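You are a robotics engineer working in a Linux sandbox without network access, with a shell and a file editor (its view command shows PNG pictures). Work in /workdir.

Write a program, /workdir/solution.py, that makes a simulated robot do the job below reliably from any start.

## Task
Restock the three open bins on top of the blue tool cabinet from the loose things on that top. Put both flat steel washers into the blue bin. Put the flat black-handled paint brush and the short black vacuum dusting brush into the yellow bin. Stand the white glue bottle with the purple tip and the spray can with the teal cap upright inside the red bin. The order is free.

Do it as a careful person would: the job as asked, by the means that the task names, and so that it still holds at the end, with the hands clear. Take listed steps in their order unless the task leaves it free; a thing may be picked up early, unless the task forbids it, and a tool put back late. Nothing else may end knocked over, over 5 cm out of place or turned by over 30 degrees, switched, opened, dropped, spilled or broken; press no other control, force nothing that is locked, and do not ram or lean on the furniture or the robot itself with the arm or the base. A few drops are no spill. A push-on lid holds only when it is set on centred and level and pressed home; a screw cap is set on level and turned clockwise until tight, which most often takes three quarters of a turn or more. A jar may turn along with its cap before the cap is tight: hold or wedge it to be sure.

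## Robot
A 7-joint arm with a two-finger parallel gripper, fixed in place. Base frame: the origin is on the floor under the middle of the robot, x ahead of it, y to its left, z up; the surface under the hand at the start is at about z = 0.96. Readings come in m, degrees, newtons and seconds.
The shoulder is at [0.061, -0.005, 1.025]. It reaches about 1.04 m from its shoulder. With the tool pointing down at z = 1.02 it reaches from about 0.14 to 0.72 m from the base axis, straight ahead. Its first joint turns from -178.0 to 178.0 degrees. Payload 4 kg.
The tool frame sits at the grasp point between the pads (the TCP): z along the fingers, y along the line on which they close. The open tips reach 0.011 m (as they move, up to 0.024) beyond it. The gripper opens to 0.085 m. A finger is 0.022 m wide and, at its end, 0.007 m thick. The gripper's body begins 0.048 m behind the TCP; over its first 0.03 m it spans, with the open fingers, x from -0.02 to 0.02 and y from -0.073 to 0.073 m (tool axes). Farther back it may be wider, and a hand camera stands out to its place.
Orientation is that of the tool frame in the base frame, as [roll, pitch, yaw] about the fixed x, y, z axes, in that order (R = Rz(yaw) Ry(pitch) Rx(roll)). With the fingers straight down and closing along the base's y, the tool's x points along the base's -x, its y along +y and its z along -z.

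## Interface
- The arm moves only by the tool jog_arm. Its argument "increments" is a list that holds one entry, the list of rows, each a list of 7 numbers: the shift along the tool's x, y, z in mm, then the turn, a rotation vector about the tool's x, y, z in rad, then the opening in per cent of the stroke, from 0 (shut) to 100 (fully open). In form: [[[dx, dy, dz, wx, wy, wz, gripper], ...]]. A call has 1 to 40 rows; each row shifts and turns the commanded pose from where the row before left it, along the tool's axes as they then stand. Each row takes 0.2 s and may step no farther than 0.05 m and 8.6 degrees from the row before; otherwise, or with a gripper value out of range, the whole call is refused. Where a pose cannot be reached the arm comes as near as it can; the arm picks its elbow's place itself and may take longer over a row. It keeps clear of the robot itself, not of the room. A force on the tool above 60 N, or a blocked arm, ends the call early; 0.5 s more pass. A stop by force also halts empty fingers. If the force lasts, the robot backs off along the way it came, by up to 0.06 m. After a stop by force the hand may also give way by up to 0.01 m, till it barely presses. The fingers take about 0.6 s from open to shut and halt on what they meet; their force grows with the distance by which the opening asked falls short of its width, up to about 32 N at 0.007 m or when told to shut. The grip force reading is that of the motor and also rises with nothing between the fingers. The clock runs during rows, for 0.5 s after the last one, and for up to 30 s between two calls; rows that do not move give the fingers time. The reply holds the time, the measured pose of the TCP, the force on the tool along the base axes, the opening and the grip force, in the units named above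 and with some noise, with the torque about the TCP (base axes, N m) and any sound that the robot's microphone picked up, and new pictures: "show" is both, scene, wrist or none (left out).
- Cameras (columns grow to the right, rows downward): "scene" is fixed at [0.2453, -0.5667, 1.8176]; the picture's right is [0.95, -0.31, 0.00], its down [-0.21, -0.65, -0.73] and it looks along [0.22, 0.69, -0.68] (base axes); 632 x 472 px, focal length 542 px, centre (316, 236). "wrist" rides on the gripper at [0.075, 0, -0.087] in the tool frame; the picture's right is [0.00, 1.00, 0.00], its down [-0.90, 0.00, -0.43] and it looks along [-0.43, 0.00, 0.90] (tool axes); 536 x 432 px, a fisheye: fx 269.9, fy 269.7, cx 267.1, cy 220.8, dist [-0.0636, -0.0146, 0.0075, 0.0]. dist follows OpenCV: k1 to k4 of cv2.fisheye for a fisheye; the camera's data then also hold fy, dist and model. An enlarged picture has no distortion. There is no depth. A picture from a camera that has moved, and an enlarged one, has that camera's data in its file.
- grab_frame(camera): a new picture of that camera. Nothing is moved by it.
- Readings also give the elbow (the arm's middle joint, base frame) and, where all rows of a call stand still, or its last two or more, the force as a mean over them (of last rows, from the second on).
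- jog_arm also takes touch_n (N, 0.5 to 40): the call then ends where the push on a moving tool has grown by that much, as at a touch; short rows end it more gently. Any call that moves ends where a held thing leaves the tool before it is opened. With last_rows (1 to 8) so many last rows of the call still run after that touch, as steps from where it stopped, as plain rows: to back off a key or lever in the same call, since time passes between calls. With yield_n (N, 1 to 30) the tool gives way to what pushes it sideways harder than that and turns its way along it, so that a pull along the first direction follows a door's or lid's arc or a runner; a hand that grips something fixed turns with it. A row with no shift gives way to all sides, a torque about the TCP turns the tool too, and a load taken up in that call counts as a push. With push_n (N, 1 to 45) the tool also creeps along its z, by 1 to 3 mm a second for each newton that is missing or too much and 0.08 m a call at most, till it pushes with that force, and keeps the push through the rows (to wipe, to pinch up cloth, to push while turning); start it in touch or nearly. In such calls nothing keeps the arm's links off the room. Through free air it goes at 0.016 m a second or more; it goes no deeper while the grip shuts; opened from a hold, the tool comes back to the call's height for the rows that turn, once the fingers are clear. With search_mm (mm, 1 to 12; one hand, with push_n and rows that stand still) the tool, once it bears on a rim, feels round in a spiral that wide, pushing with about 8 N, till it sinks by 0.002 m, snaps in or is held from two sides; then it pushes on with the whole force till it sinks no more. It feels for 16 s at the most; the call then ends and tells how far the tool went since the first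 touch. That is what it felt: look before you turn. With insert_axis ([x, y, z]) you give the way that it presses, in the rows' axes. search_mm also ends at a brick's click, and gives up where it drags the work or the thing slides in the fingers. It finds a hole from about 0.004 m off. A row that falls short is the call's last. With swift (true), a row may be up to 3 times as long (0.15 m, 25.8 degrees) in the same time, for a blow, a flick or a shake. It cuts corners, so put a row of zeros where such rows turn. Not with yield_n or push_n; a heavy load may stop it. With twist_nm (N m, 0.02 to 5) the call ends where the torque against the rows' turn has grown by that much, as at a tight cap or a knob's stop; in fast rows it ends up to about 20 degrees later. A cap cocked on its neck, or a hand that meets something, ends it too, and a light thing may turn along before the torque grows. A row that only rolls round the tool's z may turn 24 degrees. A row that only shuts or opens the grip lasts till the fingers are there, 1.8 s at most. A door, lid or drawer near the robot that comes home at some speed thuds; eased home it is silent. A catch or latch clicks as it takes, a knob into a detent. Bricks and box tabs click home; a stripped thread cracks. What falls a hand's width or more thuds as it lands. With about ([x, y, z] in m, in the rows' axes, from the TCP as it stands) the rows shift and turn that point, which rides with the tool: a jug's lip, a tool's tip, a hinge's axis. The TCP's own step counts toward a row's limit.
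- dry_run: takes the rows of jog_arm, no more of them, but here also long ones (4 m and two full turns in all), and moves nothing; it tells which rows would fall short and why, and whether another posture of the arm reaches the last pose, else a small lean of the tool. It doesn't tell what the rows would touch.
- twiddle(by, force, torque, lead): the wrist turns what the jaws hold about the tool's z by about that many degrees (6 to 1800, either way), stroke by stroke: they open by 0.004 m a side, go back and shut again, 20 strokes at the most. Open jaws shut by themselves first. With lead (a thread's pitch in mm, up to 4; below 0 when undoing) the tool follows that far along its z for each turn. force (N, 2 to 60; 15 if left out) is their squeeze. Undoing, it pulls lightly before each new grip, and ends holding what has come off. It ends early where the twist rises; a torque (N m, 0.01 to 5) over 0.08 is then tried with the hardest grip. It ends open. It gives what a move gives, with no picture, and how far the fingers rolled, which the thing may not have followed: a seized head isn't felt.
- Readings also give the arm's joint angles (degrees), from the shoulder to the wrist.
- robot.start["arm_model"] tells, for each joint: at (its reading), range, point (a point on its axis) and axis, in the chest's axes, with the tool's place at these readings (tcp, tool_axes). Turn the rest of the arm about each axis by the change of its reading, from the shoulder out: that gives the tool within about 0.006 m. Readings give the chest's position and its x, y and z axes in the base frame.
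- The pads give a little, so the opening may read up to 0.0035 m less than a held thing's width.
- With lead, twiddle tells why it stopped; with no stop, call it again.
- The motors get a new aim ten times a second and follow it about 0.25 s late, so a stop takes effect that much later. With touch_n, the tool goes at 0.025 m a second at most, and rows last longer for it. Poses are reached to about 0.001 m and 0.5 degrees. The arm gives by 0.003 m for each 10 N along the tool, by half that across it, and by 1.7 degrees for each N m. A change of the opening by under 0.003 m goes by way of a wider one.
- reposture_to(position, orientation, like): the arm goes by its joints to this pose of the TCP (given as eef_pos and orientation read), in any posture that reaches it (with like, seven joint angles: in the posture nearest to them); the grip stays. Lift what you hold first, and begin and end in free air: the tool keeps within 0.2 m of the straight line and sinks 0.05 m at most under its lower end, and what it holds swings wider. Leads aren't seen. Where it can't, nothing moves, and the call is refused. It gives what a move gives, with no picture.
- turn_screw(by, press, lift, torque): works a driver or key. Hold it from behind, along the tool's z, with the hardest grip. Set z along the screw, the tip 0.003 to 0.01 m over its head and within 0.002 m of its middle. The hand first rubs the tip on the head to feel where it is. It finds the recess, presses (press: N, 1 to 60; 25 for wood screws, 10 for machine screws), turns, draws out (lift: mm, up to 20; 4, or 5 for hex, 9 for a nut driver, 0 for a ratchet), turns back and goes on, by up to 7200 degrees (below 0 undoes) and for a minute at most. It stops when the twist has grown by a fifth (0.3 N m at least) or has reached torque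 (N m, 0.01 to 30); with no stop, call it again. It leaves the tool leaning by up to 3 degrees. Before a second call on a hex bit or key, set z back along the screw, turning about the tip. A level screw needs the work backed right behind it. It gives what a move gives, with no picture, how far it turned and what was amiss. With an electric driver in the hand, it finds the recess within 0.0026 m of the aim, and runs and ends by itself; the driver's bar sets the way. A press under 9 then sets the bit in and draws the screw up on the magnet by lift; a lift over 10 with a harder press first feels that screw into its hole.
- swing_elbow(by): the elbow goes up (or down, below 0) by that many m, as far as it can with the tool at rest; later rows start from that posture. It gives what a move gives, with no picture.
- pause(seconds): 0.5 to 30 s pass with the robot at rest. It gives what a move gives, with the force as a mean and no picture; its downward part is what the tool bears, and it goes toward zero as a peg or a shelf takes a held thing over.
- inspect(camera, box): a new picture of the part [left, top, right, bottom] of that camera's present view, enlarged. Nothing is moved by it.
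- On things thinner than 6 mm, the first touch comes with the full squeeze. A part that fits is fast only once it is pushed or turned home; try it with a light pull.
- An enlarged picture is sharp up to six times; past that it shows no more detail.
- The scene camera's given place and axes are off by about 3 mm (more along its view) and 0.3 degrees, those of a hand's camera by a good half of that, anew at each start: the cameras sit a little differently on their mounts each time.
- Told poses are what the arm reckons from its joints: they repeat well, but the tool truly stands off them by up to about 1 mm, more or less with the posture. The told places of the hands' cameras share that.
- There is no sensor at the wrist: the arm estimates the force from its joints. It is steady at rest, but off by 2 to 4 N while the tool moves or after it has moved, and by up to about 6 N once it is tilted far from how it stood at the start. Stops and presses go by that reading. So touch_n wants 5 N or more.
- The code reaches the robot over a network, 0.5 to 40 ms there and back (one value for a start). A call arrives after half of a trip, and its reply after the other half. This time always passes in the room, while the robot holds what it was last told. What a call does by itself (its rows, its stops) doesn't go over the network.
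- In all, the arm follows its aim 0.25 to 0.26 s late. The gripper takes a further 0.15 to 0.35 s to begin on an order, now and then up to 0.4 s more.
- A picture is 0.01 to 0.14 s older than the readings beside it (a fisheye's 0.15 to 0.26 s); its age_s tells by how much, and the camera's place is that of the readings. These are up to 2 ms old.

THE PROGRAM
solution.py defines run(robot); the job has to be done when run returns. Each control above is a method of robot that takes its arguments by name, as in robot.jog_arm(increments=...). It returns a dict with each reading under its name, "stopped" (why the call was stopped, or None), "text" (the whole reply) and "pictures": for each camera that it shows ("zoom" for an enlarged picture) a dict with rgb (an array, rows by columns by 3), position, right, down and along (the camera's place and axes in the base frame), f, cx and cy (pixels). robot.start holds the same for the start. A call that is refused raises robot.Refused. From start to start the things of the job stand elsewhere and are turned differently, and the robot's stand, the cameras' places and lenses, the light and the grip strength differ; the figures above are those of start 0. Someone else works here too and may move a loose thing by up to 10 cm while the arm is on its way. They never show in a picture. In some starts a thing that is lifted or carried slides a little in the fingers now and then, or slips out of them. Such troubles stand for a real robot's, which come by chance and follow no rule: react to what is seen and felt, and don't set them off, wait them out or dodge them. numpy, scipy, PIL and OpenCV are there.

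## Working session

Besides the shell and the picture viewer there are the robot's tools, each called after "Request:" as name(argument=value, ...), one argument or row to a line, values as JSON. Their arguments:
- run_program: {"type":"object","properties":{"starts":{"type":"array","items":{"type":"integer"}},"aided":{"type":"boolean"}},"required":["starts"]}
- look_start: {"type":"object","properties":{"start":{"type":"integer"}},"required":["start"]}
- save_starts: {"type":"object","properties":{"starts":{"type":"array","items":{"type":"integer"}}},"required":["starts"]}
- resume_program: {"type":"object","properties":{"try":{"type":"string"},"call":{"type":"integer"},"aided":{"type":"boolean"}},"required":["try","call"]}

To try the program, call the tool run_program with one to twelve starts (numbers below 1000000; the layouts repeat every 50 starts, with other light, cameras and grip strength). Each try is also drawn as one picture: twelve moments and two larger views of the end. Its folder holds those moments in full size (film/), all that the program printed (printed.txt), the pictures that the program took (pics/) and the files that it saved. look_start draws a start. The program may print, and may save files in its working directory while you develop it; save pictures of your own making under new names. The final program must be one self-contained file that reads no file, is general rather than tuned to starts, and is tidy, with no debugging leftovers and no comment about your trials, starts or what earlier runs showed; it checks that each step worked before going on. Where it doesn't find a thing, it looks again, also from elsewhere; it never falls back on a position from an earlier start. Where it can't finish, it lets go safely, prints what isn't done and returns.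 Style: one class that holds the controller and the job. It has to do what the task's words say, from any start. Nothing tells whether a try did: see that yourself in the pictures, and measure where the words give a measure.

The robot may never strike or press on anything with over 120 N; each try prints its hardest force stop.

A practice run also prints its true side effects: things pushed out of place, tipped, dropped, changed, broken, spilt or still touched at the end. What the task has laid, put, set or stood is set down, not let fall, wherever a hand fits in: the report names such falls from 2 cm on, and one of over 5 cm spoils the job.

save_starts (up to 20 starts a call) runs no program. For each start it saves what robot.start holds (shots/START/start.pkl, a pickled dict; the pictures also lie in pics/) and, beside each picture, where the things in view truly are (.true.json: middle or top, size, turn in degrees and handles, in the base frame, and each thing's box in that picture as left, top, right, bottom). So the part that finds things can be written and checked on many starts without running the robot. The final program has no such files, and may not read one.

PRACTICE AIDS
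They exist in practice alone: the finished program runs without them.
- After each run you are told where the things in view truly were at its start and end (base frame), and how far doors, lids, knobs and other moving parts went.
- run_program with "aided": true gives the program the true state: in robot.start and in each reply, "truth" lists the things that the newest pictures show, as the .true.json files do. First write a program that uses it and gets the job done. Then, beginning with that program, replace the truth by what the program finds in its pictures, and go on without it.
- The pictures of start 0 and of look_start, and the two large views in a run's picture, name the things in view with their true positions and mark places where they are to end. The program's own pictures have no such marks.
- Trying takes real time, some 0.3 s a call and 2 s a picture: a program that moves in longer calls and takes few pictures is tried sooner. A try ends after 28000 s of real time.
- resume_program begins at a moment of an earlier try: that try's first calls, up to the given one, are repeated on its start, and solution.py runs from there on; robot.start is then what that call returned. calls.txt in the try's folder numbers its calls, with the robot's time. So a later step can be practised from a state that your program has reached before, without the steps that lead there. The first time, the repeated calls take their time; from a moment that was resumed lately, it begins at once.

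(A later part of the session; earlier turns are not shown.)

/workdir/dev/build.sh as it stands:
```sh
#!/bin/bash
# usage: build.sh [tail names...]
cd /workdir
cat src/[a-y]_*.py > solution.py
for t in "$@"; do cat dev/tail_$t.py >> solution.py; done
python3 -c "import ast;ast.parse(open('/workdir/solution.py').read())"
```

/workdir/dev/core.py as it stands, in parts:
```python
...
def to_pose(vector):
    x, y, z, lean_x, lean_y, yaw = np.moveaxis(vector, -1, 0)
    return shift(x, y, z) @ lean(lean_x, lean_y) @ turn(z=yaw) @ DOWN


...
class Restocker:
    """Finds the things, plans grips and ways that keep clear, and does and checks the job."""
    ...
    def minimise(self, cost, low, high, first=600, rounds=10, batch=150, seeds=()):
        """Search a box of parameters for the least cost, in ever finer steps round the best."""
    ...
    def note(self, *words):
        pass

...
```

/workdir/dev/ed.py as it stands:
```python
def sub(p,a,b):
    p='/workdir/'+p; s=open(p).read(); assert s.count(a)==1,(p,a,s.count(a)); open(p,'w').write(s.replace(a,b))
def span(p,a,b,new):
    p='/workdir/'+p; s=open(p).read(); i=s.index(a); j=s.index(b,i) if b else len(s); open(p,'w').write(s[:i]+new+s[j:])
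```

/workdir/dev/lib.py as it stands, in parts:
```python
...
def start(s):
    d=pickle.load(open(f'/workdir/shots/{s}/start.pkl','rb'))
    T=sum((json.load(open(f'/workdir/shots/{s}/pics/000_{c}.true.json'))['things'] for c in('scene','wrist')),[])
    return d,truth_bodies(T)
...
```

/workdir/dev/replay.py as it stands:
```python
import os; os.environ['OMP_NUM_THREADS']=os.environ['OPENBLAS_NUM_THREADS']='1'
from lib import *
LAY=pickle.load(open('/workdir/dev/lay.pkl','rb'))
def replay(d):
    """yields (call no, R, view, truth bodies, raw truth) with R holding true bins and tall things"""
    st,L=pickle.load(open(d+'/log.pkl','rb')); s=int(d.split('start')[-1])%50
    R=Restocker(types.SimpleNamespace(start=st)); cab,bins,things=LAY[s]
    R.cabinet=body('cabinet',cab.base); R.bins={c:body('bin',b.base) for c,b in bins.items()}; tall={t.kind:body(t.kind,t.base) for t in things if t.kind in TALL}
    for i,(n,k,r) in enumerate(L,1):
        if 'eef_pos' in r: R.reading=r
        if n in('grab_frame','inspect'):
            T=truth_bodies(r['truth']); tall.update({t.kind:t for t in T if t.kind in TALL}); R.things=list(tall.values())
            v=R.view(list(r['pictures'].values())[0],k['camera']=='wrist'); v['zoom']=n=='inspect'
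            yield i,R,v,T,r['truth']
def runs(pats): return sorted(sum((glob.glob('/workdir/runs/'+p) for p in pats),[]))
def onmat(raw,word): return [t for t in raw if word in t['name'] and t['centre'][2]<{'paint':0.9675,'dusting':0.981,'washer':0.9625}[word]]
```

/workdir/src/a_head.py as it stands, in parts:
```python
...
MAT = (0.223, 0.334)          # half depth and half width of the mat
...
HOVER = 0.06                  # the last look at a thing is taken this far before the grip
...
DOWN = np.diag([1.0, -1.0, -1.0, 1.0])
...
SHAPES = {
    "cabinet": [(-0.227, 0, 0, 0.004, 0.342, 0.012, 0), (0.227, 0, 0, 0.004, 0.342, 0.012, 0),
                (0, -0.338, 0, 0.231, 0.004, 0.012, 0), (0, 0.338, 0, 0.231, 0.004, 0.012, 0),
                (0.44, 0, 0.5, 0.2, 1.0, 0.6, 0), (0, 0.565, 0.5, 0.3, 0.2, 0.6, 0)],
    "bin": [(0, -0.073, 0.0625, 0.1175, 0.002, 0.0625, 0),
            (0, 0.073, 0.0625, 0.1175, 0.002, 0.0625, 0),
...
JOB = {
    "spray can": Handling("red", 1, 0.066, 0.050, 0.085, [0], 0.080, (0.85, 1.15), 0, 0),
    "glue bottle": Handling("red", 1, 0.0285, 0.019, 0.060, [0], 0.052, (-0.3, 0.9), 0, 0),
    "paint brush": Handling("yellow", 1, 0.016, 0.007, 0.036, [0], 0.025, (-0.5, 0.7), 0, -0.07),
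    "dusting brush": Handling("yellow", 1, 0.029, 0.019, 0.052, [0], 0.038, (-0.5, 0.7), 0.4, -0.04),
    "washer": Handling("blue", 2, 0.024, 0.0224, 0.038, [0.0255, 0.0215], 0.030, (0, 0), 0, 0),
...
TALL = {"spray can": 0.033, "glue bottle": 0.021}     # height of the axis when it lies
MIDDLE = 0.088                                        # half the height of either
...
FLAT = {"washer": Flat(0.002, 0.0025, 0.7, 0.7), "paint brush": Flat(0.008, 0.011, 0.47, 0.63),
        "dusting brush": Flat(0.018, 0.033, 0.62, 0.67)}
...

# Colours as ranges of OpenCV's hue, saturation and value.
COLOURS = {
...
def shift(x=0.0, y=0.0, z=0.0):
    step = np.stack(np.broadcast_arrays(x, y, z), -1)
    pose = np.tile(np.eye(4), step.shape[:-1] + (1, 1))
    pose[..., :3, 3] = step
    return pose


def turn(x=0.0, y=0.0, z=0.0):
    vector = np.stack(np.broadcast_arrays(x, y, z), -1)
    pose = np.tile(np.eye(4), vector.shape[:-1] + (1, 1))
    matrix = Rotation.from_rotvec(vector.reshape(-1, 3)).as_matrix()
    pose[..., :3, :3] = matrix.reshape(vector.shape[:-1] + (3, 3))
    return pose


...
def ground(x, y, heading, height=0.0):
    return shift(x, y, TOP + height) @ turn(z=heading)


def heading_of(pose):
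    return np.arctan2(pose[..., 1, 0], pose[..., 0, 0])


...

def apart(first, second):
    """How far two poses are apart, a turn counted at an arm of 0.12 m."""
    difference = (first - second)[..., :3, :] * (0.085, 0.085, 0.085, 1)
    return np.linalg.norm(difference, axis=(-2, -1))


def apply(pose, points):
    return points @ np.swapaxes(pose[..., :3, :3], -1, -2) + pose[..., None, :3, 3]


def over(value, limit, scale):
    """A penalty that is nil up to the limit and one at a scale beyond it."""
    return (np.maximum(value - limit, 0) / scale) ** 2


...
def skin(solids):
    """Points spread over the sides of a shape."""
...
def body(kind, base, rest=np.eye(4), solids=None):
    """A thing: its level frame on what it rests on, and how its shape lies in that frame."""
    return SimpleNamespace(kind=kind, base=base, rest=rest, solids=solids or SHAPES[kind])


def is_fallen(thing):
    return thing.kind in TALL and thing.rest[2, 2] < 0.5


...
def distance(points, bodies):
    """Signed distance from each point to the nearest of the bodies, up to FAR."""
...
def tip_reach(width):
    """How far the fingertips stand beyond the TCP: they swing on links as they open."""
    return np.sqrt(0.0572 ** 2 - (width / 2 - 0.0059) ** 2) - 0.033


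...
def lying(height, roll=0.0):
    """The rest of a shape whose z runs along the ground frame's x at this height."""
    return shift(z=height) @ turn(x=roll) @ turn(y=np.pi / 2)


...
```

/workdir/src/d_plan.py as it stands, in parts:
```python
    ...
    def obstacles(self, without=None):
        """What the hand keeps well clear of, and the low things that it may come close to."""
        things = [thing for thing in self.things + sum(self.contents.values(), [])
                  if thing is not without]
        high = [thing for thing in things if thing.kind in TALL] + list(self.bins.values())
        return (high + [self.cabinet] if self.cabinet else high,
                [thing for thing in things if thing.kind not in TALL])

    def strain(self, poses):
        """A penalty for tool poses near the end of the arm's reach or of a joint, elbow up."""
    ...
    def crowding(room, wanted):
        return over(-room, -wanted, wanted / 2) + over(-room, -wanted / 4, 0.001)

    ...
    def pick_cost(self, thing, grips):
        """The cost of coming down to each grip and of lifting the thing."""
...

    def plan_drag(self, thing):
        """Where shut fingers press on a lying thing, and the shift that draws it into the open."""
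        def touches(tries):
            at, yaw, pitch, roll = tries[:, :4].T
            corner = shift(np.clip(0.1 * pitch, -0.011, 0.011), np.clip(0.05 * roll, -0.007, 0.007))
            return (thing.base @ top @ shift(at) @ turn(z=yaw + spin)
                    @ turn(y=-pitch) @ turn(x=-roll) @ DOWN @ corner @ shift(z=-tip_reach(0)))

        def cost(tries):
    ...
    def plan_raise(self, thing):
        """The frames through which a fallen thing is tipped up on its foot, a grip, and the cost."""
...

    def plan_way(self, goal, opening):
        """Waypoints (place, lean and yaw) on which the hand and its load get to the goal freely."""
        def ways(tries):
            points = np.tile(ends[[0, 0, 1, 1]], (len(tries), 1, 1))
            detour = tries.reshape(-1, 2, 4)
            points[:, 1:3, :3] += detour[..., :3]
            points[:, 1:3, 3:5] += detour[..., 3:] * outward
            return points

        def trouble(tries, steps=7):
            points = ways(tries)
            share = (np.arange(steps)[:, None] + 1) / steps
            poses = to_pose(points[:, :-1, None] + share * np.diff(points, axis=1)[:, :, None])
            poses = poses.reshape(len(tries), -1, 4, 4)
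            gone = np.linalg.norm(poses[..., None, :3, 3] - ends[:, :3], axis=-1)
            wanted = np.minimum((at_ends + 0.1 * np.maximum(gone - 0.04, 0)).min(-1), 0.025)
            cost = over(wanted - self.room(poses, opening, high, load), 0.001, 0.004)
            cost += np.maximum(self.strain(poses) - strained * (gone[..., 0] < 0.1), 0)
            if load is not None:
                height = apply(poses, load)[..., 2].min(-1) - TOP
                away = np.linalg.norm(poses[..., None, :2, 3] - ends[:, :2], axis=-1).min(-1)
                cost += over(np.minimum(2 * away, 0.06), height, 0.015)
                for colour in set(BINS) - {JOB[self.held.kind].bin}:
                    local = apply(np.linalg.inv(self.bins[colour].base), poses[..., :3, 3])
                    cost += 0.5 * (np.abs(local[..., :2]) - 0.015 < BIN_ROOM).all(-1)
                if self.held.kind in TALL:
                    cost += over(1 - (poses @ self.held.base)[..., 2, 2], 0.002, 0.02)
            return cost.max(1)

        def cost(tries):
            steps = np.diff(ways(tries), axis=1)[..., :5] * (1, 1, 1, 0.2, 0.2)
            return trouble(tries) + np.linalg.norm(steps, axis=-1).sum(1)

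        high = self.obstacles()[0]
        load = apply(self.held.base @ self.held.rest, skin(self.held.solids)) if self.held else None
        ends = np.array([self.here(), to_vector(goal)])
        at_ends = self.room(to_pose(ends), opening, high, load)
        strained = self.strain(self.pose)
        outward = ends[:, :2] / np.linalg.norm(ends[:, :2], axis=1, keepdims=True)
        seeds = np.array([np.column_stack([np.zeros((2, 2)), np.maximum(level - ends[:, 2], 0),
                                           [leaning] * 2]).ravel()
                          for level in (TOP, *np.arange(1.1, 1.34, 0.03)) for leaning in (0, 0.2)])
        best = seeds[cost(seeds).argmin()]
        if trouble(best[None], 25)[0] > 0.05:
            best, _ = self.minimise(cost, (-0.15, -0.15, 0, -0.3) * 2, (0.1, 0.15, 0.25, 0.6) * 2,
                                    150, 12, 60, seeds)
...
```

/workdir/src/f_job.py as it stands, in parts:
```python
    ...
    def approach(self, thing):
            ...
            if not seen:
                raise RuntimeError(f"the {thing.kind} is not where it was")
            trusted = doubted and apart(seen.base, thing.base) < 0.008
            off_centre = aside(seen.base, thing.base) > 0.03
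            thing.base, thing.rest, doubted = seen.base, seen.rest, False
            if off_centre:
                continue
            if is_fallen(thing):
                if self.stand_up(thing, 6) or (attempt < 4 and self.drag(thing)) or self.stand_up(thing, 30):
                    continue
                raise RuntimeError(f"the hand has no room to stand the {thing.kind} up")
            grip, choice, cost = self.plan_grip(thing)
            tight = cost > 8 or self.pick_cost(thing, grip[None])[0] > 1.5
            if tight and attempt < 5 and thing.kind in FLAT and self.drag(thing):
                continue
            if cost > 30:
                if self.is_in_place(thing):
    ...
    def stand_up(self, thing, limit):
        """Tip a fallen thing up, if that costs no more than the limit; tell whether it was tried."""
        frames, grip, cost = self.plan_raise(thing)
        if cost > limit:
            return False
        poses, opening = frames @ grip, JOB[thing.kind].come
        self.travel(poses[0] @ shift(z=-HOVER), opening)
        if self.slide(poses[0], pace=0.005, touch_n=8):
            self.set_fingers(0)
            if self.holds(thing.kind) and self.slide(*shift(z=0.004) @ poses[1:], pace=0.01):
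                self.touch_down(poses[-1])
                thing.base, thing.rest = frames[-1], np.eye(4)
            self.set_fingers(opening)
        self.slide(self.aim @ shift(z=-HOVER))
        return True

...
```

```bash
cd /workdir; ls runs/029_start129/pics | tail -80 | head -30 | tr '\n' ' '; python3 -c "
import pickle,cv2,numpy as np
s,l=pickle.load(open('runs/029_start129/log.pkl','rb'))
a=l[77][2]['pictures']['wrist']['rgb']; b=l[78][2]['pictures']['scene']['rgb']
b=cv2.resize(b,(int(b.shape[1]*a.shape[0]/b.shape[0]),a.shape[0]))
cv2.imwrite('dev/v.png',np.hstack([a,b])[...,::-1])
for t in l[77][2].get('truth',[]): print(t)
" | cut -c1-250
```

```text
173_wrist.json 173_wrist.png 174_zoom.json 174_zoom.png 176_wrist.json 176_wrist.png 177_zoom.json 177_zoom.png 180_wrist.json 180_wrist.png 181_zoom.json 181_zoom.png 183_wrist.json 183_wrist.png 184_zoom.json 184_zoom.png 185_scene.json 185_scene.png 187_wrist.json 187_wrist.png 188_scene.json 188_scene.png 189_zoom.json 189_zoom.png 192_wrist.json 192_wrist.png 193_scene.json 193_scene.png 194_zoom.json 194_zoom.png {'name': 'washer', 'centre': [0.507, -0.14, 0.961], 'size': [0.024, 0.024, 0.003], 'yaw': -66.0, 'tilt': 0, 'foot_top_z': [0.96, 0.963]}
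{'name': 'parts bin', 'centre': [0.707, 0.03, 1.022], 'size': [0.15, 0.235, 0.125], 'yaw': -90.0, 'tilt': 0, 'foot_top_z': [0.96, 1.085], 'handles': [[0.593, 0.03, 1.025]]}
{'name': 'washer', 'centre': [0.413, 0.018, 0.961], 'size': [0.024, 0.024, 0.003], 'yaw': -135.0, 'tilt': 0, 'foot_top_z': [0.96, 0.963]}
{'name': 'black-handled paint brush', 'centre': [0.581, 0.15, 0.966], 'size': [0.042, 0.178, 0.012], 'yaw': -90.0, 'tilt': 0, 'foot_top_z': [0.96, 0.971]}
{'name': 'parts bin', 'centre': [0.707, 0.25, 1.022], 'size': [0.15, 0.235, 0.125], 'yaw': -90.0, 'tilt': 0, 'foot_top_z': [0.96, 1.085], 'handles': [[0.593, 0.25, 1.025]]}
{'name': 'black dusting brush attachment', 'centre': [0.508, 0.252, 0.979], 'size': [0.059, 0.049, 0.11], 'yaw': -87.0, 'tilt': 91, 'foot_top_z': [0.94, 1.017]}
{'name': 'glue bottle', 'centre': [0.535, 0.038, 1.047], 'size': [0.066, 0.042, 0.175], 'yaw': -98.0, 'tilt': 0, 'foot_top_z': [0.96, 1.135]}
{'name': 'parts bin', 'top': [0.698, -0.199, 0.964], 'size': [0.136, 0.221], 'yaw': -101.0}
{'name': 'contact cleaner can', 'centre': [0.545, -0.196, 0.993], 'size': [0.066, 0.066, 0.162], 'yaw': 167.0, 'tilt': 90, 'foot_top_z': [0.954, 1.032]}
{'name': 'lid', 'centre': [0.561, -0.125, 0.993], 'size': [0.066, 0.066, 0.046], 'yaw': 167.0, 'tilt': 90, 'foot_top_z': [0.954, 1.032]}
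{'name': 'parts bin', 'centre': [0.698, -0.199, 1.022], 'size': [0.15, 0.235, 0.125], 'yaw': -101.0, 'tilt': 0, 'foot_top_z': [0.96, 1.085], 'handles': [[0.586, -0.177, 1.025]]}
{'name': 'top tool cabinet drawer', 'centre': [0.508, 0.03, 0.841], 'handles': [[0.355, 0.03, 0.912]], 'moves': 'slides', 'axis': [-1.0, 0.0, 0.0], 'now': 0.0, 'shut_open': [0.0, 0.375]}
```

View /workdir/dev/v.png

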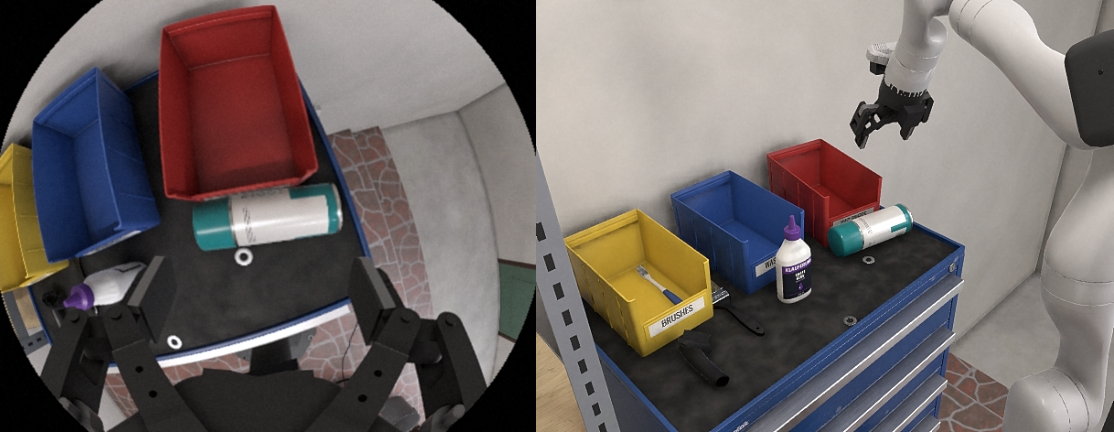

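```bash
cd /workdir; cat dev/traise.py | head -40; grep -n -E "raise|drag|again|lying|TROUBLE" runs/029_start12[678]/notes.txt | cut -c1-200 | head -60
```

```text
from replay import *
def one(a):
    s,kind=a; d,T=start(s); R=Restocker(types.SimpleNamespace(start=d)); cab,bins,things=LAY[s]; rng=np.random.default_rng(s)
    R.cabinet=body('cabinet',cab.base); R.bins={c:body('bin',b.base) for c,b in bins.items()}
    R.things=[body(t.kind,t.base,t.rest) for t in things if t.kind not in('spray can',kind)]
    o=[t for t in things if t.kind==kind][0]; rest=lying(TALL[kind])@shift(z=-MIDDLE); hi,lo=R.obstacles()
    for _ in range(3000):
        b=ground(*(o.base[:2,3]+rng.normal(0,0.06,2)),rng.uniform(-np.pi,np.pi))
        if distance(apply(b@rest,skin(SHAPES[kind])),hi).min()>0 and (abs((np.linalg.inv(cab.base)@b)[:2,3])<MAT).all(): break
    th=body(kind,b,rest); R.things.append(th); N=[]; R.note=lambda *w:N.append(w)
    for _ in range(2):
        if R.plan_raise(th)[2]<6: break
        t,m,c=R.plan_drag(th)
        if c<30: th.base=m@th.base
    else: R.plan_raise(th)
    return kind[0],s,round(np.degrees(heading_of(b))),N[-1][2].round(2).tolist(),round(N[-1][3],1)
if __name__=='__main__':
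    from multiprocessing import Pool
    for kind in TALL:
        O=Pool(2).map(one,[(s,kind) for s in range(30)])
        print(kind,'ok',sum(o[4]<=30 for o in O),'of',len(O)); print(' '.join(f"[{o[2]} p{o[3][0]} c{o[4]:.0f}]" for o in sorted(O,key=lambda o:o[2])))
runs/029_start126/notes.txt:90:    [12] again spray can [0.383, -0.21, 0.96] 0.002
runs/029_start126/notes.txt:99:    [15] again spray can [0.385, -0.209, 0.96] 0.002
runs/029_start126/notes.txt:106:    [15] again spray can [0.386, -0.21, 0.96] 0.002
runs/029_start126/notes.txt:138:    [16] lying spray can 0.919
runs/029_start126/notes.txt:151:    [17] lying spray can 0.578
runs/029_start126/notes.txt:181:    [18] lying spray can 0.627
runs/029_start126/notes.txt:182:    [18] again spray can [0.464, -0.148, 0.96] 0.249
runs/029_start126/notes.txt:190:    [18] lying spray can 0.393
runs/029_start126/notes.txt:191:    [18] again spray can [0.466, -0.139, 0.96] 0.011
runs/029_start126/notes.txt:192:    [19] raise spray can [0.877, 0.073, 0.067, -0.024] 1271.434
runs/029_start126/notes.txt:193:    [23] drag spray can [0.0, -0.016, 0.237, 0.002, -0.01, -0.07, -3.506, 0.0] 0.208
runs/029_start126/notes.txt:205:    [24] lying spray can 0.254
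runs/029_start126/notes.txt:206:    [24] again spray can [0.478, -0.169, 0.96] 0.071
runs/029_start126/notes.txt:214:    [24] lying spray can 0.397
runs/029_start126/notes.txt:215:    [24] again spray can [0.481, -0.169, 0.96] 0.003
runs/029_start126/notes.txt:216:    [25] raise spray can [-1.4, -0.165, 0.071, 0.029] 635.212
runs/029_start126/notes.txt:217:    [29] drag spray can [0.0, -0.001, -0.235, -0.001, -0.026, -0.031, -0.662, 0.0] 0.107
runs/029_start126/notes.txt:231:    [29] lying spray can 0.458
runs/029_start126/notes.txt:232:    [29] again spray can [0.466, -0.158, 0.96] 0.053
runs/029_start126/notes.txt:240:    [30] lying spray can 0.396
runs/029_start126/notes.txt:241:    [30] again spray can [0.478, -0.168, 0.96] 0.03
runs/029_start126/notes.txt:242:    [31] raise spray can [-1.4, -0.253, -0.067, -0.059] 750.273
runs/029_start126/notes.txt:243:    [32] raise spray can [-1.4, -0.115, 0.07, 0.026] 749.998
runs/029_start126/notes.txt:266:    [33] lying spray can 0.683
runs/029_start126/notes.txt:308:    [34] lying spray can 0.41
runs/029_start126/notes.txt:309:    [34] again spray can [0.481, -0.169, 0.96] 0.02
runs/029_start126/notes.txt:310:    [35] raise spray can [-1.4, -0.131, 0.071, 0.031] 572.99
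runs/029_start126/notes.txt:311:    [38] drag spray can [0.0, 0.0, 0.235, -0.0, -0.021, -0.023, -0.707, 0.0] 0.097
runs/029_start126/notes.txt:325:    [38] lying spray can 0.459
runs/029_start126/notes.txt:326:    [38] again spray can [0.471, -0.163, 0.96] 0.039
runs/029_start126/notes.txt:334:    [39] lying spray can 0.391
runs/029_start126/notes.txt:335:    [39] again spray can [0.475, -0.167, 0.96] 0.013
runs/029_start126/notes.txt:336:    [40] raise spray can [1.4, 0.132, 0.083, 0.017] 831.967
runs/029_start126/notes.txt:337:    [44] drag spray can [0.0, 0.001, 0.235, 0.0, -0.015, -0.028, -3.958, 0.0] 0.089
runs/029_start126/notes.txt:351:    [44] lying spray can 0.407
runs/029_start126/notes.txt:352:    [44] again spray can [0.474, -0.166, 0.96] 0.032
runs/029_start126/notes.txt:360:    [44] lying spray can 0.318
runs/029_start126/notes.txt:361:    [44] again spray can [0.476, -0.167, 0.96] 0.004
runs/029_start126/notes.txt:362:    [45] raise spray can [-1.4, -0.172, -0.039, -0.094] 846.824
runs/029_start126/notes.txt:363:    [46] raise spray can [-1.4, -0.203, -0.063, -0.071] 846.675
runs/029_start126/notes.txt:386:    [47] lying spray can 0.592
runs/029_start126/notes.txt:428:    [49] lying spray can 0.347
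runs/029_start126/notes.txt:429:    [49] again spray can [0.476, -0.167, 0.96] 0.006
runs/029_start126/notes.txt:430:    [50] raise spray can [-1.4, -0.201, -0.059, -0.072] 803.476
runs/029_start126/notes.txt:431:    [53] drag spray can [0.0, 0.01, -0.236, -0.002, -0.016, -0.027, 1.579, 0.0] 0.09
runs/029_start126/notes.txt:446:    [54] lying spray can 0.352
runs/029_start126/notes.txt:447:    [54] again spray can [0.473, -0.165, 0.96] 0.005
runs/029_start126/notes.txt:448:    [55] raise spray can [-1.4, -0.12, 0.069, 0.015] 908.394
runs/029_start126/notes.txt:449:    [59] drag spray can [0.0, -0.0, 0.235, 0.0, -0.016, -0.032, -2.159, 0.0] 0.096
runs/029_start126/notes.txt:463:    [60] lying spray can 0.419
runs/029_start126/notes.txt:464:    [60] again spray can [0.471, -0.164, 0.96] 0.035
runs/029_start126/notes.txt:472:    [60] lying spray can 0.336
runs/029_start126/notes.txt:473:    [60] again spray can [0.474, -0.166, 0.96] 0.006
runs/029_start126/notes.txt:474:    [61] raise spray can [1.4, -0.188, -0.062, -0.071] 878.555
runs/029_start126/notes.txt:475:    [64] drag spray can [0.0, -0.002, -0.234, 0.0, -0.018, -0.028, -2.929, 0.0] 0.091
runs/029_start126/notes.txt:489:    [65] lying spray can 0.429
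runs/029_start126/notes.txt:490:    [65] again spray can [0.474, -0.166, 0.96] 0.033
runs/029_start126/notes.txt:498:    [65] lying spray can 0.334
runs/029_start126/notes.txt:499:    [65] again spray can [0.476, -0.166, 0.96] 0.006
runs/029_start126/notes.txt:500:    [66] raise spray can [-1.4, -0.114, 0.07, 0.021] 860.294
```

```bash
cd /workdir; cat dev/ed.py; cat > /tmp/e1.py <<'EOF'
import sys; sys.path.insert(0,'dev'); from ed import *
span('src/d_plan.py','    def plan_drag(self, thing):','    def plan_way(self, goal, opening):','''    def raisings(self, thing, bases, choices):
        """For choices within RAISING: frames that tip a fallen thing up, the grips, and their cost."""
        job, (pitch, swing, x, y) = JOB[thing.kind], choices.T[..., None]
        share = np.linspace(0, 1, 7)
        frames = (bases[..., None, :, :] @ shift(share * x - MIDDLE, share * y) @ turn(z=share * swing)
                  @ turn(y=-share * np.pi / 2) @ shift(MIDDLE) @ thing.rest)
        grips = self.grips(thing.kind, np.pi * (pitch < 0), pitch, 0, 0)
        way = with_approaches(frames @ grips)
        high, low = self.obstacles(without=thing)
        room = distance(apply(frames, skin(thing.solids)), high + low).min(-1)
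        foot = (np.linalg.inv(self.cabinet.base) @ frames[:, -1])[:, :2, 3]
        cost = (self.crowding(self.room(way, job.come, high).min(1), 0.012)
                + self.crowding(self.room(way[:, 0], job.width, high), 0.012)
                + over(np.minimum(room[:, 0], 0.01), room.min(1), 0.004)
                + over(0.05, room[:, -1], 0.03) + over(abs(foot) + 0.055, MAT, 0.003).sum(1)
                + self.strain(way).max(1)
                + (over(0.9, abs(pitch), 0.1) + swing ** 2 + 100 * (x ** 2 + y ** 2))[:, 0])
        return frames, grips[:, 0], cost

    def plan_drag(self, thing):
        """Where shut fingers press on a lying thing, and the shift that draws it into the open."""
        def touches(tries):
            at, yaw, pitch, roll = tries[:, :4].T
            corner = shift(np.clip(0.1 * pitch, -0.011, 0.011), np.clip(0.05 * roll, -0.007, 0.007))
            return (thing.base @ top @ shift(at) @ turn(z=yaw + spin)
                    @ turn(y=-pitch) @ turn(x=-roll) @ DOWN @ corner @ shift(z=-tip_reach(0)))

        def taking(bases, choices):
            if is_fallen(thing):
                return self.raisings(thing, bases, choices)[2]
            grips = self.grips(thing.kind, spin + choices[:, 0], 0.3 * job.pitch[1], 0, choices[:, 1])
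            return (3 * self.pick_cost(thing, np.linalg.inv(thing.base) @ bases @ grips)
                    + 200 * choices[:, 1] ** 2)

        def cost(tries):
            at, yaw, pitch, roll, x, y = tries[:, :6].T
            moves = shift(*np.linspace([0 * x, 0 * y], [x, y], 6, axis=-1))
            way = with_approaches(moves @ touches(tries)[:, None])
            room = distance(apply(moves, outside), high + low).min(-1)
            return (self.crowding(self.room(way, 0, high).min(1), 0.014) + self.strain(way).max(1)
                    + over(np.minimum(room[:, 0], 0.01), room.min(1), 0.004)
                    + over(-abs(pitch), -0.25, 0.25) + pitch ** 2 + 4 * roll ** 2 + 0.1 * yaw ** 2
                    + 30 * (x ** 2 + y ** 2) + 200 * at ** 2
                    + taking(moves[:, -1] @ thing.base, tries[:, 6:]))

        job, spin = JOB[thing.kind], -heading_of(thing.base)
        if is_fallen(thing):
            top, choices = shift(-0.03, 0, 2 * TALL[thing.kind]), RAISING
        else:
            top, choices = shift(z=FLAT[thing.kind].top), [(-np.pi, job.span), (np.pi, 0)]
        high, low = self.obstacles(without=thing)
        outside = apply(thing.base @ thing.rest, skin(thing.solids))
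        presses = [(job.span, -2.4, -0.9, -0.5, -0.2, -0.2), (-job.span / 2, 2.4, 0.9, 0.5, 0.1, 0.2)]
        best, cost = self.minimise(cost, *np.hstack([presses, choices]), 2000, 22, 170)
        self.note("drag", thing.kind, best, cost)
        return touches(best[None])[0], shift(*best[4:6]), cost

''')
sub('src/a_head.py','''def apart(first, second):''','''def with_approaches(ways):
    """Ways of the tool, with the poses added by which it comes to their start and leaves their end."""
    ends = ways[:, [0, -1]]
    return np.concatenate([ways, ends @ shift(z=-HOVER / 2), ends @ shift(z=-HOVER)], 1)


def apart(first, second):''')
sub('src/a_head.py','''# Colours as ranges''','''# The choices in standing a fallen thing up: the tool's pitch, and the turn and shift of the foot.
RAISING = np.array([(-1.4, -3, -0.12, -0.12), (1.4, 3, 0.12, 0.12)])

# Colours as ranges''')
sub('src/f_job.py','''        frames, grip, cost = self.plan_raise(thing)
        if cost > limit:
            return False
        poses, opening = frames @ grip, JOB[thing.kind].come
''','''        choice, cost = self.minimise(lambda tries: self.raisings(thing, thing.base, tries)[2], *RAISING)
        self.note("raise", thing.kind, choice, cost)
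        if cost > limit:
            return False
        (frames,), (grip,), _ = self.raisings(thing, thing.base, choice[None])
        poses, opening = frames @ grip, JOB[thing.kind].come
''')
sub('src/f_job.py','self.stand_up(thing, 6)','self.stand_up(thing, 15)')
EOF
python3 /tmp/e1.py; dev/build.sh log; cat > dev/traise.py <<'EOF'
from replay import *
def one(a):
    s,kind=a; d,T=start(s); R=Restocker(types.SimpleNamespace(start=d)); cab,bins,things=LAY[s]; rng=np.random.default_rng(s)
    R.cabinet=body('cabinet',cab.base); R.bins={c:body('bin',b.base) for c,b in bins.items()}
    R.things=[body(t.kind,t.base,t.rest) for t in things if t.kind not in('spray can',kind)]
    o=[t for t in things if t.kind==kind][0]; rest=lying(TALL[kind])@shift(z=-MIDDLE); hi,lo=R.obstacles()
    for _ in range(3000):
        b=ground(*(o.base[:2,3]+rng.normal(0,0.06,2)),rng.uniform(-np.pi,np.pi))
        if distance(apply(b@rest,skin(SHAPES[kind])),hi).min()>0 and (abs((np.linalg.inv(cab.base)@b)[:2,3])<MAT).all(): break
    th=body(kind,b,rest); R.things.append(th)
    pr=lambda: R.minimise(lambda tries: R.raisings(th, th.base, tries)[2], *RAISING)
    c0=pr()[1]; c1=c0;c=0
    if c0>15:
        t,m,c=R.plan_drag(th)
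        if c<30: th.base=m@th.base; c1=pr()[1]
    return round(np.degrees(heading_of(b))),c0,c,c1
if __name__=='__main__':
    from multiprocessing import Pool
    for kind in TALL:
        O=Pool(2).map(one,[(s,kind) for s in range(30)])
        print(kind,'ok',sum(o[3]<=30 for o in O),'of',len(O)); print(' '.join(f"[{o[0]} {o[1]:.0f}"+(f" d{o[2]:.0f} {o[3]:.0f}]" if o[2] else ']') for o in sorted(O)))
EOF
cd dev; time python3 traise.py 2>&1 | tail -8 | cut -c1-900
```

```text
def sub(p,a,b):
    p='/workdir/'+p; s=open(p).read(); assert s.count(a)==1,(p,a,s.count(a)); open(p,'w').write(s.replace(a,b))
def span(p,a,b,new):
    p='/workdir/'+p; s=open(p).read(); i=s.index(a); j=s.index(b,i) if b else len(s); open(p,'w').write(s[:i]+new+s[j:])
spray can ok 30 of 30
[-170 4] [-170 8] [-161 1] [-143 2] [-136 3] [-97 3] [-90 1] [-71 30 d3 1] [-58 5] [-57 5] [-47 10] [-28 16 d3 2] [-24 182 d5 4] [-6 49 d13 3] [7 22 d9 4] [12 8] [18 6] [20 49 d11 3] [21 103 d5 4] [23 56 d18 6] [26 6] [33 2017 d4 2] [37 5] [69 4] [76 52 d1 1] [120 311 d21 26] [126 6] [134 9] [161 4] [171 2]
glue bottle ok 30 of 30
[-134 24 d1 1] [-131 1] [-128 44 d1 0] [-113 1] [-112 34 d1 0] [-102 0] [-96 74 d3 1] [-83 1] [-81 0] [-74 0] [-61 359 d1 0] [-12 476 d4 2] [-9 11] [7 165 d3 3] [15 9] [23 42 d10 3] [26 3] [37 300 d1 1] [74 214 d0 0] [76 0] [85 3] [86 1] [96 1] [99 23 d1 1] [113 1] [113 2] [125 1] [161 5] [161 29 d2 2] [171 3]
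real	1m54.428s
user	3m25.315s
sys	0m11.113s
```

```bash
cd /workdir; dev/build.sh log fall
```

```text
(no output)
```

Request:
run_program(
  starts=[127,128,129,130],
  aided=true,
)

```text
start 127: the program ran to its end; ended at 180 s after 121 calls; force stops 0; side effects: none; picture: runs/030_start127/film.png
truly, at the start (base frame, m): washer middle [0.512, 0.103, 0.961], turned 30.0 degrees; parts bin middle [0.757, -0.02, 1.022], turned -90.0 degrees; washer middle [0.465, -0.144, 0.961], turned 14.0 degrees; black-handled paint brush middle [0.592, 0.017, 0.966], turned -3.0 degrees; parts bin middle [0.757, 0.2, 1.022], turned -90.0 degrees; black dusting brush attachment middle [0.558, 0.202, 0.979], turned -87.0 degrees; glue bottle middle [0.536, -0.153, 1.047], turned 116.0 degrees; parts bin top [0.78, -0.229, 0.964], turned -180.0 degrees; contact cleaner can middle [0.566, -0.272, 1.041], turned -3.0 degrees; lid middle [0.566, -0.272, 1.113], turned -3.0 degrees
truly, at the end (base frame, m): washer middle [0.512, 0.103, 0.961], turned 30.0 degrees; parts bin middle [0.757, -0.02, 1.022], turned -90.0 degrees; washer middle [0.465, -0.144, 0.961], turned 14.0 degrees; black-handled paint brush middle [0.592, 0.017, 0.966], turned -3.0 degrees; parts bin middle [0.757, 0.2, 1.022], turned -90.0 degrees; black dusting brush attachment middle [0.558, 0.202, 0.979], turned -87.0 degrees; glue bottle middle [0.54, -0.149, 1.047], turned 118.0 degrees; parts bin top [0.789, -0.228, 0.964], turned 178.0 degrees; contact cleaner can middle [0.801, -0.274, 1.045], turned -23.0 degrees; lid middle [0.801, -0.274, 1.117], turned -23.0 degrees; parts bin middle [0.789, -0.228, 1.022], turned 178.0 degrees
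truly, parts that move: top tool cabinet drawer slides from 0 (shut) to 375 (open) mm: 0 at the start, 0 to 0 on the way, 0 at the end; second tool cabinet drawer slides from 0 (shut) to 375 (open) mm: 0 at the start, 0 to 0 on the way, 0 at the end
toppled toward 52

start 128: the program ran to its end; ended at 246 s after 193 calls; force stops 0; side effects: contact cleaner tipped; contact cleaner was dropped, not set down; picture: runs/030_start128/film.png
truly, at the start (base frame, m): washer middle [0.431, -0.132, 0.961], turned 174.0 degrees; parts bin middle [0.581, -0.006, 1.022], turned 94.0 degrees; washer middle [0.397, -0.147, 0.961], turned 119.0 degrees; black-handled paint brush middle [0.531, 0.15, 0.966], turned -90.0 degrees; parts bin middle [0.657, 0.25, 1.022], turned -90.0 degrees; black dusting brush attachment middle [0.458, 0.252, 0.979], turned -87.0 degrees; glue bottle middle [0.491, -0.216, 1.047], turned 85.0 degrees; parts bin top [0.657, -0.19, 0.964], turned -90.0 degrees; contact cleaner can middle [0.382, -0.23, 1.041], turned 149.0 degrees; lid middle [0.382, -0.23, 1.113], turned 149.0 degrees; parts bin middle [0.657, -0.19, 1.022], turned -90.0 degrees
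truly, at the end (base frame, m): washer middle [0.431, -0.132, 0.961], turned 174.0 degrees; parts bin middle [0.581, -0.006, 1.022], turned 94.0 degrees; washer middle [0.397, -0.147, 0.961], turned 119.0 degrees; black-handled paint brush middle [0.531, 0.15, 0.966], turned -90.0 degrees; parts bin middle [0.657, 0.25, 1.022], turned -90.0 degrees; black dusting brush attachment middle [0.458, 0.252, 0.979], turned -87.0 degrees; glue bottle middle [0.499, -0.211, 1.047], turned 97.0 degrees; parts bin top [0.657, -0.19, 0.964], turned -90.0 degrees; contact cleaner can middle [0.454, -0.254, 0.998], turned 51.0 degrees; lid middle [0.508, -0.301, 1.003], turned 51.0 degrees; parts bin middle [0.657, -0.19, 1.022], turned -90.0 degrees
truly, parts that move: top tool cabinet drawer slides from 0 (shut) to 375 (open) mm: 0 at the start, 0 to 0 on the way, 0 at the end
toppled toward -25
the hand has no room to stand the spray can up
the hand has no room to stand the spray can up
the spray can is not where it was

start 129: the program ran to its end; ended at 154 s after 112 calls; force stops 0; side effects: none; picture: runs/030_start129/film.png
truly, at the start (base frame, m): washer middle [0.509, -0.141, 0.961], turned -71.0 degrees; parts bin middle [0.707, 0.03, 1.022], turned -90.0 degrees; washer middle [0.413, 0.018, 0.961], turned -135.0 degrees; black-handled paint brush middle [0.581, 0.15, 0.966], turned -90.0 degrees; parts bin middle [0.707, 0.25, 1.022], turned -90.0 degrees; black dusting brush attachment middle [0.508, 0.252, 0.979], turned -87.0 degrees; glue bottle middle [0.535, 0.038, 1.047], turned -98.0 degrees; parts bin top [0.698, -0.199, 0.964], turned -101.0 degrees; contact cleaner can middle [0.488, -0.258, 1.041], turned 17.0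 degrees; lid middle [0.488, -0.258, 1.113], turned 17.0 degrees
truly, at the end (base frame, m): washer middle [0.509, -0.141, 0.961], turned -71.0 degrees; parts bin middle [0.707, 0.03, 1.022], turned -90.0 degrees; washer middle [0.413, 0.018, 0.961], turned -135.0 degrees; black-handled paint brush middle [0.581, 0.15, 0.966], turned -90.0 degrees; parts bin middle [0.707, 0.25, 1.022], turned -90.0 degrees; black dusting brush attachment middle [0.508, 0.252, 0.979], turned -87.0 degrees; glue bottle middle [0.535, 0.038, 1.047], turned -98.0 degrees; parts bin top [0.698, -0.199, 0.964], turned -101.0 degrees; contact cleaner can middle [0.746, -0.208, 1.045], turned -45.0 degrees; lid middle [0.746, -0.208, 1.117], turned -45.0 degrees; parts bin middle [0.698, -0.199, 1.022], turned -101.0 degrees
truly, parts that move: top tool cabinet drawer slides from 0 (shut) to 375 (open) mm: 0 at the start, 0 to 0 on the way, 0 at the end; second tool cabinet drawer slides from 0 (shut) to 375 (open) mm: 0 at the start, 0 to 0 on the way, 0 at the end
toppled toward 85

start 130: the program ran to its end; ended at 256 s after 192 calls; force stops 0; side effects: none; picture: runs/030_start130/film.png
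truly, at the start (base frame, m): washer middle [0.522, 0.08, 0.961], turned -9.0 degrees; parts bin middle [0.707, 0.03, 1.022], turned -90.0 degrees; washer middle [0.448, 0.019, 0.961], turned 59.0 degrees; black-handled paint brush middle [0.581, 0.15, 0.966], turned -90.0 degrees; parts bin middle [0.707, 0.25, 1.022], turned -90.0 degrees; black dusting brush attachment middle [0.508, 0.252, 0.979], turned -87.0 degrees; glue bottle middle [0.514, -0.14, 1.047], turned 56.0 degrees; contact cleaner can middle [0.438, -0.251, 1.041], turned 161.0 degrees
truly, at the end (base frame, m): washer middle [0.522, 0.08, 0.961], turned -9.0 degrees; parts bin middle [0.707, 0.03, 1.022], turned -90.0 degrees; washer middle [0.448, 0.019, 0.961], turned 59.0 degrees; black-handled paint brush middle [0.581, 0.15, 0.966], turned -90.0 degrees; parts bin middle [0.707, 0.25, 1.022], turned -90.0 degrees; black dusting brush attachment middle [0.508, 0.252, 0.979], turned -87.0 degrees; glue bottle middle [0.514, -0.14, 1.047], turned 56.0 degrees; parts bin top [0.718, -0.157, 0.964], turned 84.0 degrees; contact cleaner can middle [0.765, -0.164, 1.045], turned 108.0 degrees; lid middle [0.765, -0.164, 1.117], turned 108.0 degrees; parts bin middle [0.718, -0.157, 1.022], turned 84.0 degrees; top tool cabinet drawer middle [0.508, 0.03, 0.841], slid to 0.0 (shut 0.0, open 0.375)
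truly, parts that move: top tool cabinet drawer slides from 0 (shut) to 375 (open) mm: 0 at the start, 0 to 0 on the way, 0 at the end; second tool cabinet drawer slides from 0 (shut) to 375 (open) mm: 0 at the start, 0 to 0 on the way, 0 at the end
toppled toward -15
there is no free way for the hand
there is no free way for the hand
```

```bash
cd /workdir; grep -n -E "raise|drag|plan |way .* [0-9]{1,}\.[0-9]+$" runs/030_start130/notes.txt | grep -v " 0\.[0-9]*$" | cut -c1-200 | head -30;  grep -n -E "raise|drag" runs/030_start128/notes.txt | cut -c1-200 | head
```

```text
92:    [15] plan spray can [0.052, 0.85, 0.0, 0.0, -0.058, 0.004, -0.0, 0.014, -0.021, 0.0, 0.021, 0.003, 0.127] 1.08
183:    [19] raise spray can [1.383, 0.26, 0.042, 0.004] 665.783
184:    [26] drag spray can [0.0, 0.2, 0.249, -0.098, -0.095, -0.08, -1.4, 0.259, 0.114, 0.089] 7.508
201:    [27] raise spray can [-1.37, 0.192, 0.068, -0.001] 13.952
202:    [28] way [0.0, 0.0, 0.0, 0.0, 0.0, 0.0, 0.0, 0.0] 12.0
269:    [31] raise spray can [1.34, 0.281, 0.068, 0.003] 5.562
270:    [32] way [0.0, 0.0, 0.0, 0.0, 0.0, 0.0, 0.0, 0.0] 1.76
287:    [33] raise spray can [1.256, -0.019, 0.112, -0.007] 13.284
288:    [34] way [0.0, 0.0, 0.0, 0.0, 0.0, 0.0, 0.0, 0.0] 6.61
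355:    [37] raise spray can [1.301, -1.205, 0.06, -0.035] 6.649
373:    [40] plan spray can [1.089, 0.85, 0.0, 0.0, -0.054, 0.0, -0.0, -0.04, 0.032, 0.0, 0.016, -0.007, 0.104] 1.08
182:    [21] raise spray can [1.4, -1.057, 0.037, -0.043] 212.624
183:    [27] drag spray can [0.0, 0.88, -0.227, 0.038, -0.052, -0.031, 1.262, -0.631, 0.063, 0.027] 1.706
208:    [29] raise spray can [-1.379, -0.737, 0.051, -0.031] 107.232
209:    [34] drag spray can [0.0, -1.46, -0.301, -0.053, -0.097, -0.004, 1.199, 0.898, 0.115, 0.087] 4.435
236:    [36] raise spray can [1.301, -0.962, 0.05, -0.035] 84.389
237:    [37] raise spray can [1.301, -1.029, 0.039, -0.025] 84.313
322:    [41] raise spray can [1.293, -0.713, 0.057, -0.022] 95.865
323:    [45] drag spray can [0.0, 0.67, 0.478, 0.085, 0.012, -0.064, 1.37, -0.832, -0.005, 0.016] 3.597
340:    [46] raise spray can [1.279, -0.66, 0.05, -0.035] 310.424
341:    [51] drag spray can [0.0, -1.886, -0.336, 0.014, -0.079, -0.039, 1.242, -0.705, 0.084, 0.046] 2.517
```

```bash
cd /workdir; cat > /tmp/e2.py <<'EOF'
import sys; sys.path.insert(0,'dev'); from ed import *
sub('src/d_plan.py',"cost += np.maximum(self.strain(poses) - strained * (gone[..., 0] < 0.1), 0)","cost += np.maximum(self.strain(poses) - (strained * (gone < 0.1)).max(-1), 0)")
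sub('src/d_plan.py',"strained = self.strain(self.pose)","strained = self.strain(to_pose(ends))")
EOF
python3 /tmp/e2.py; dev/build.sh log
```

```text
(no output)
```

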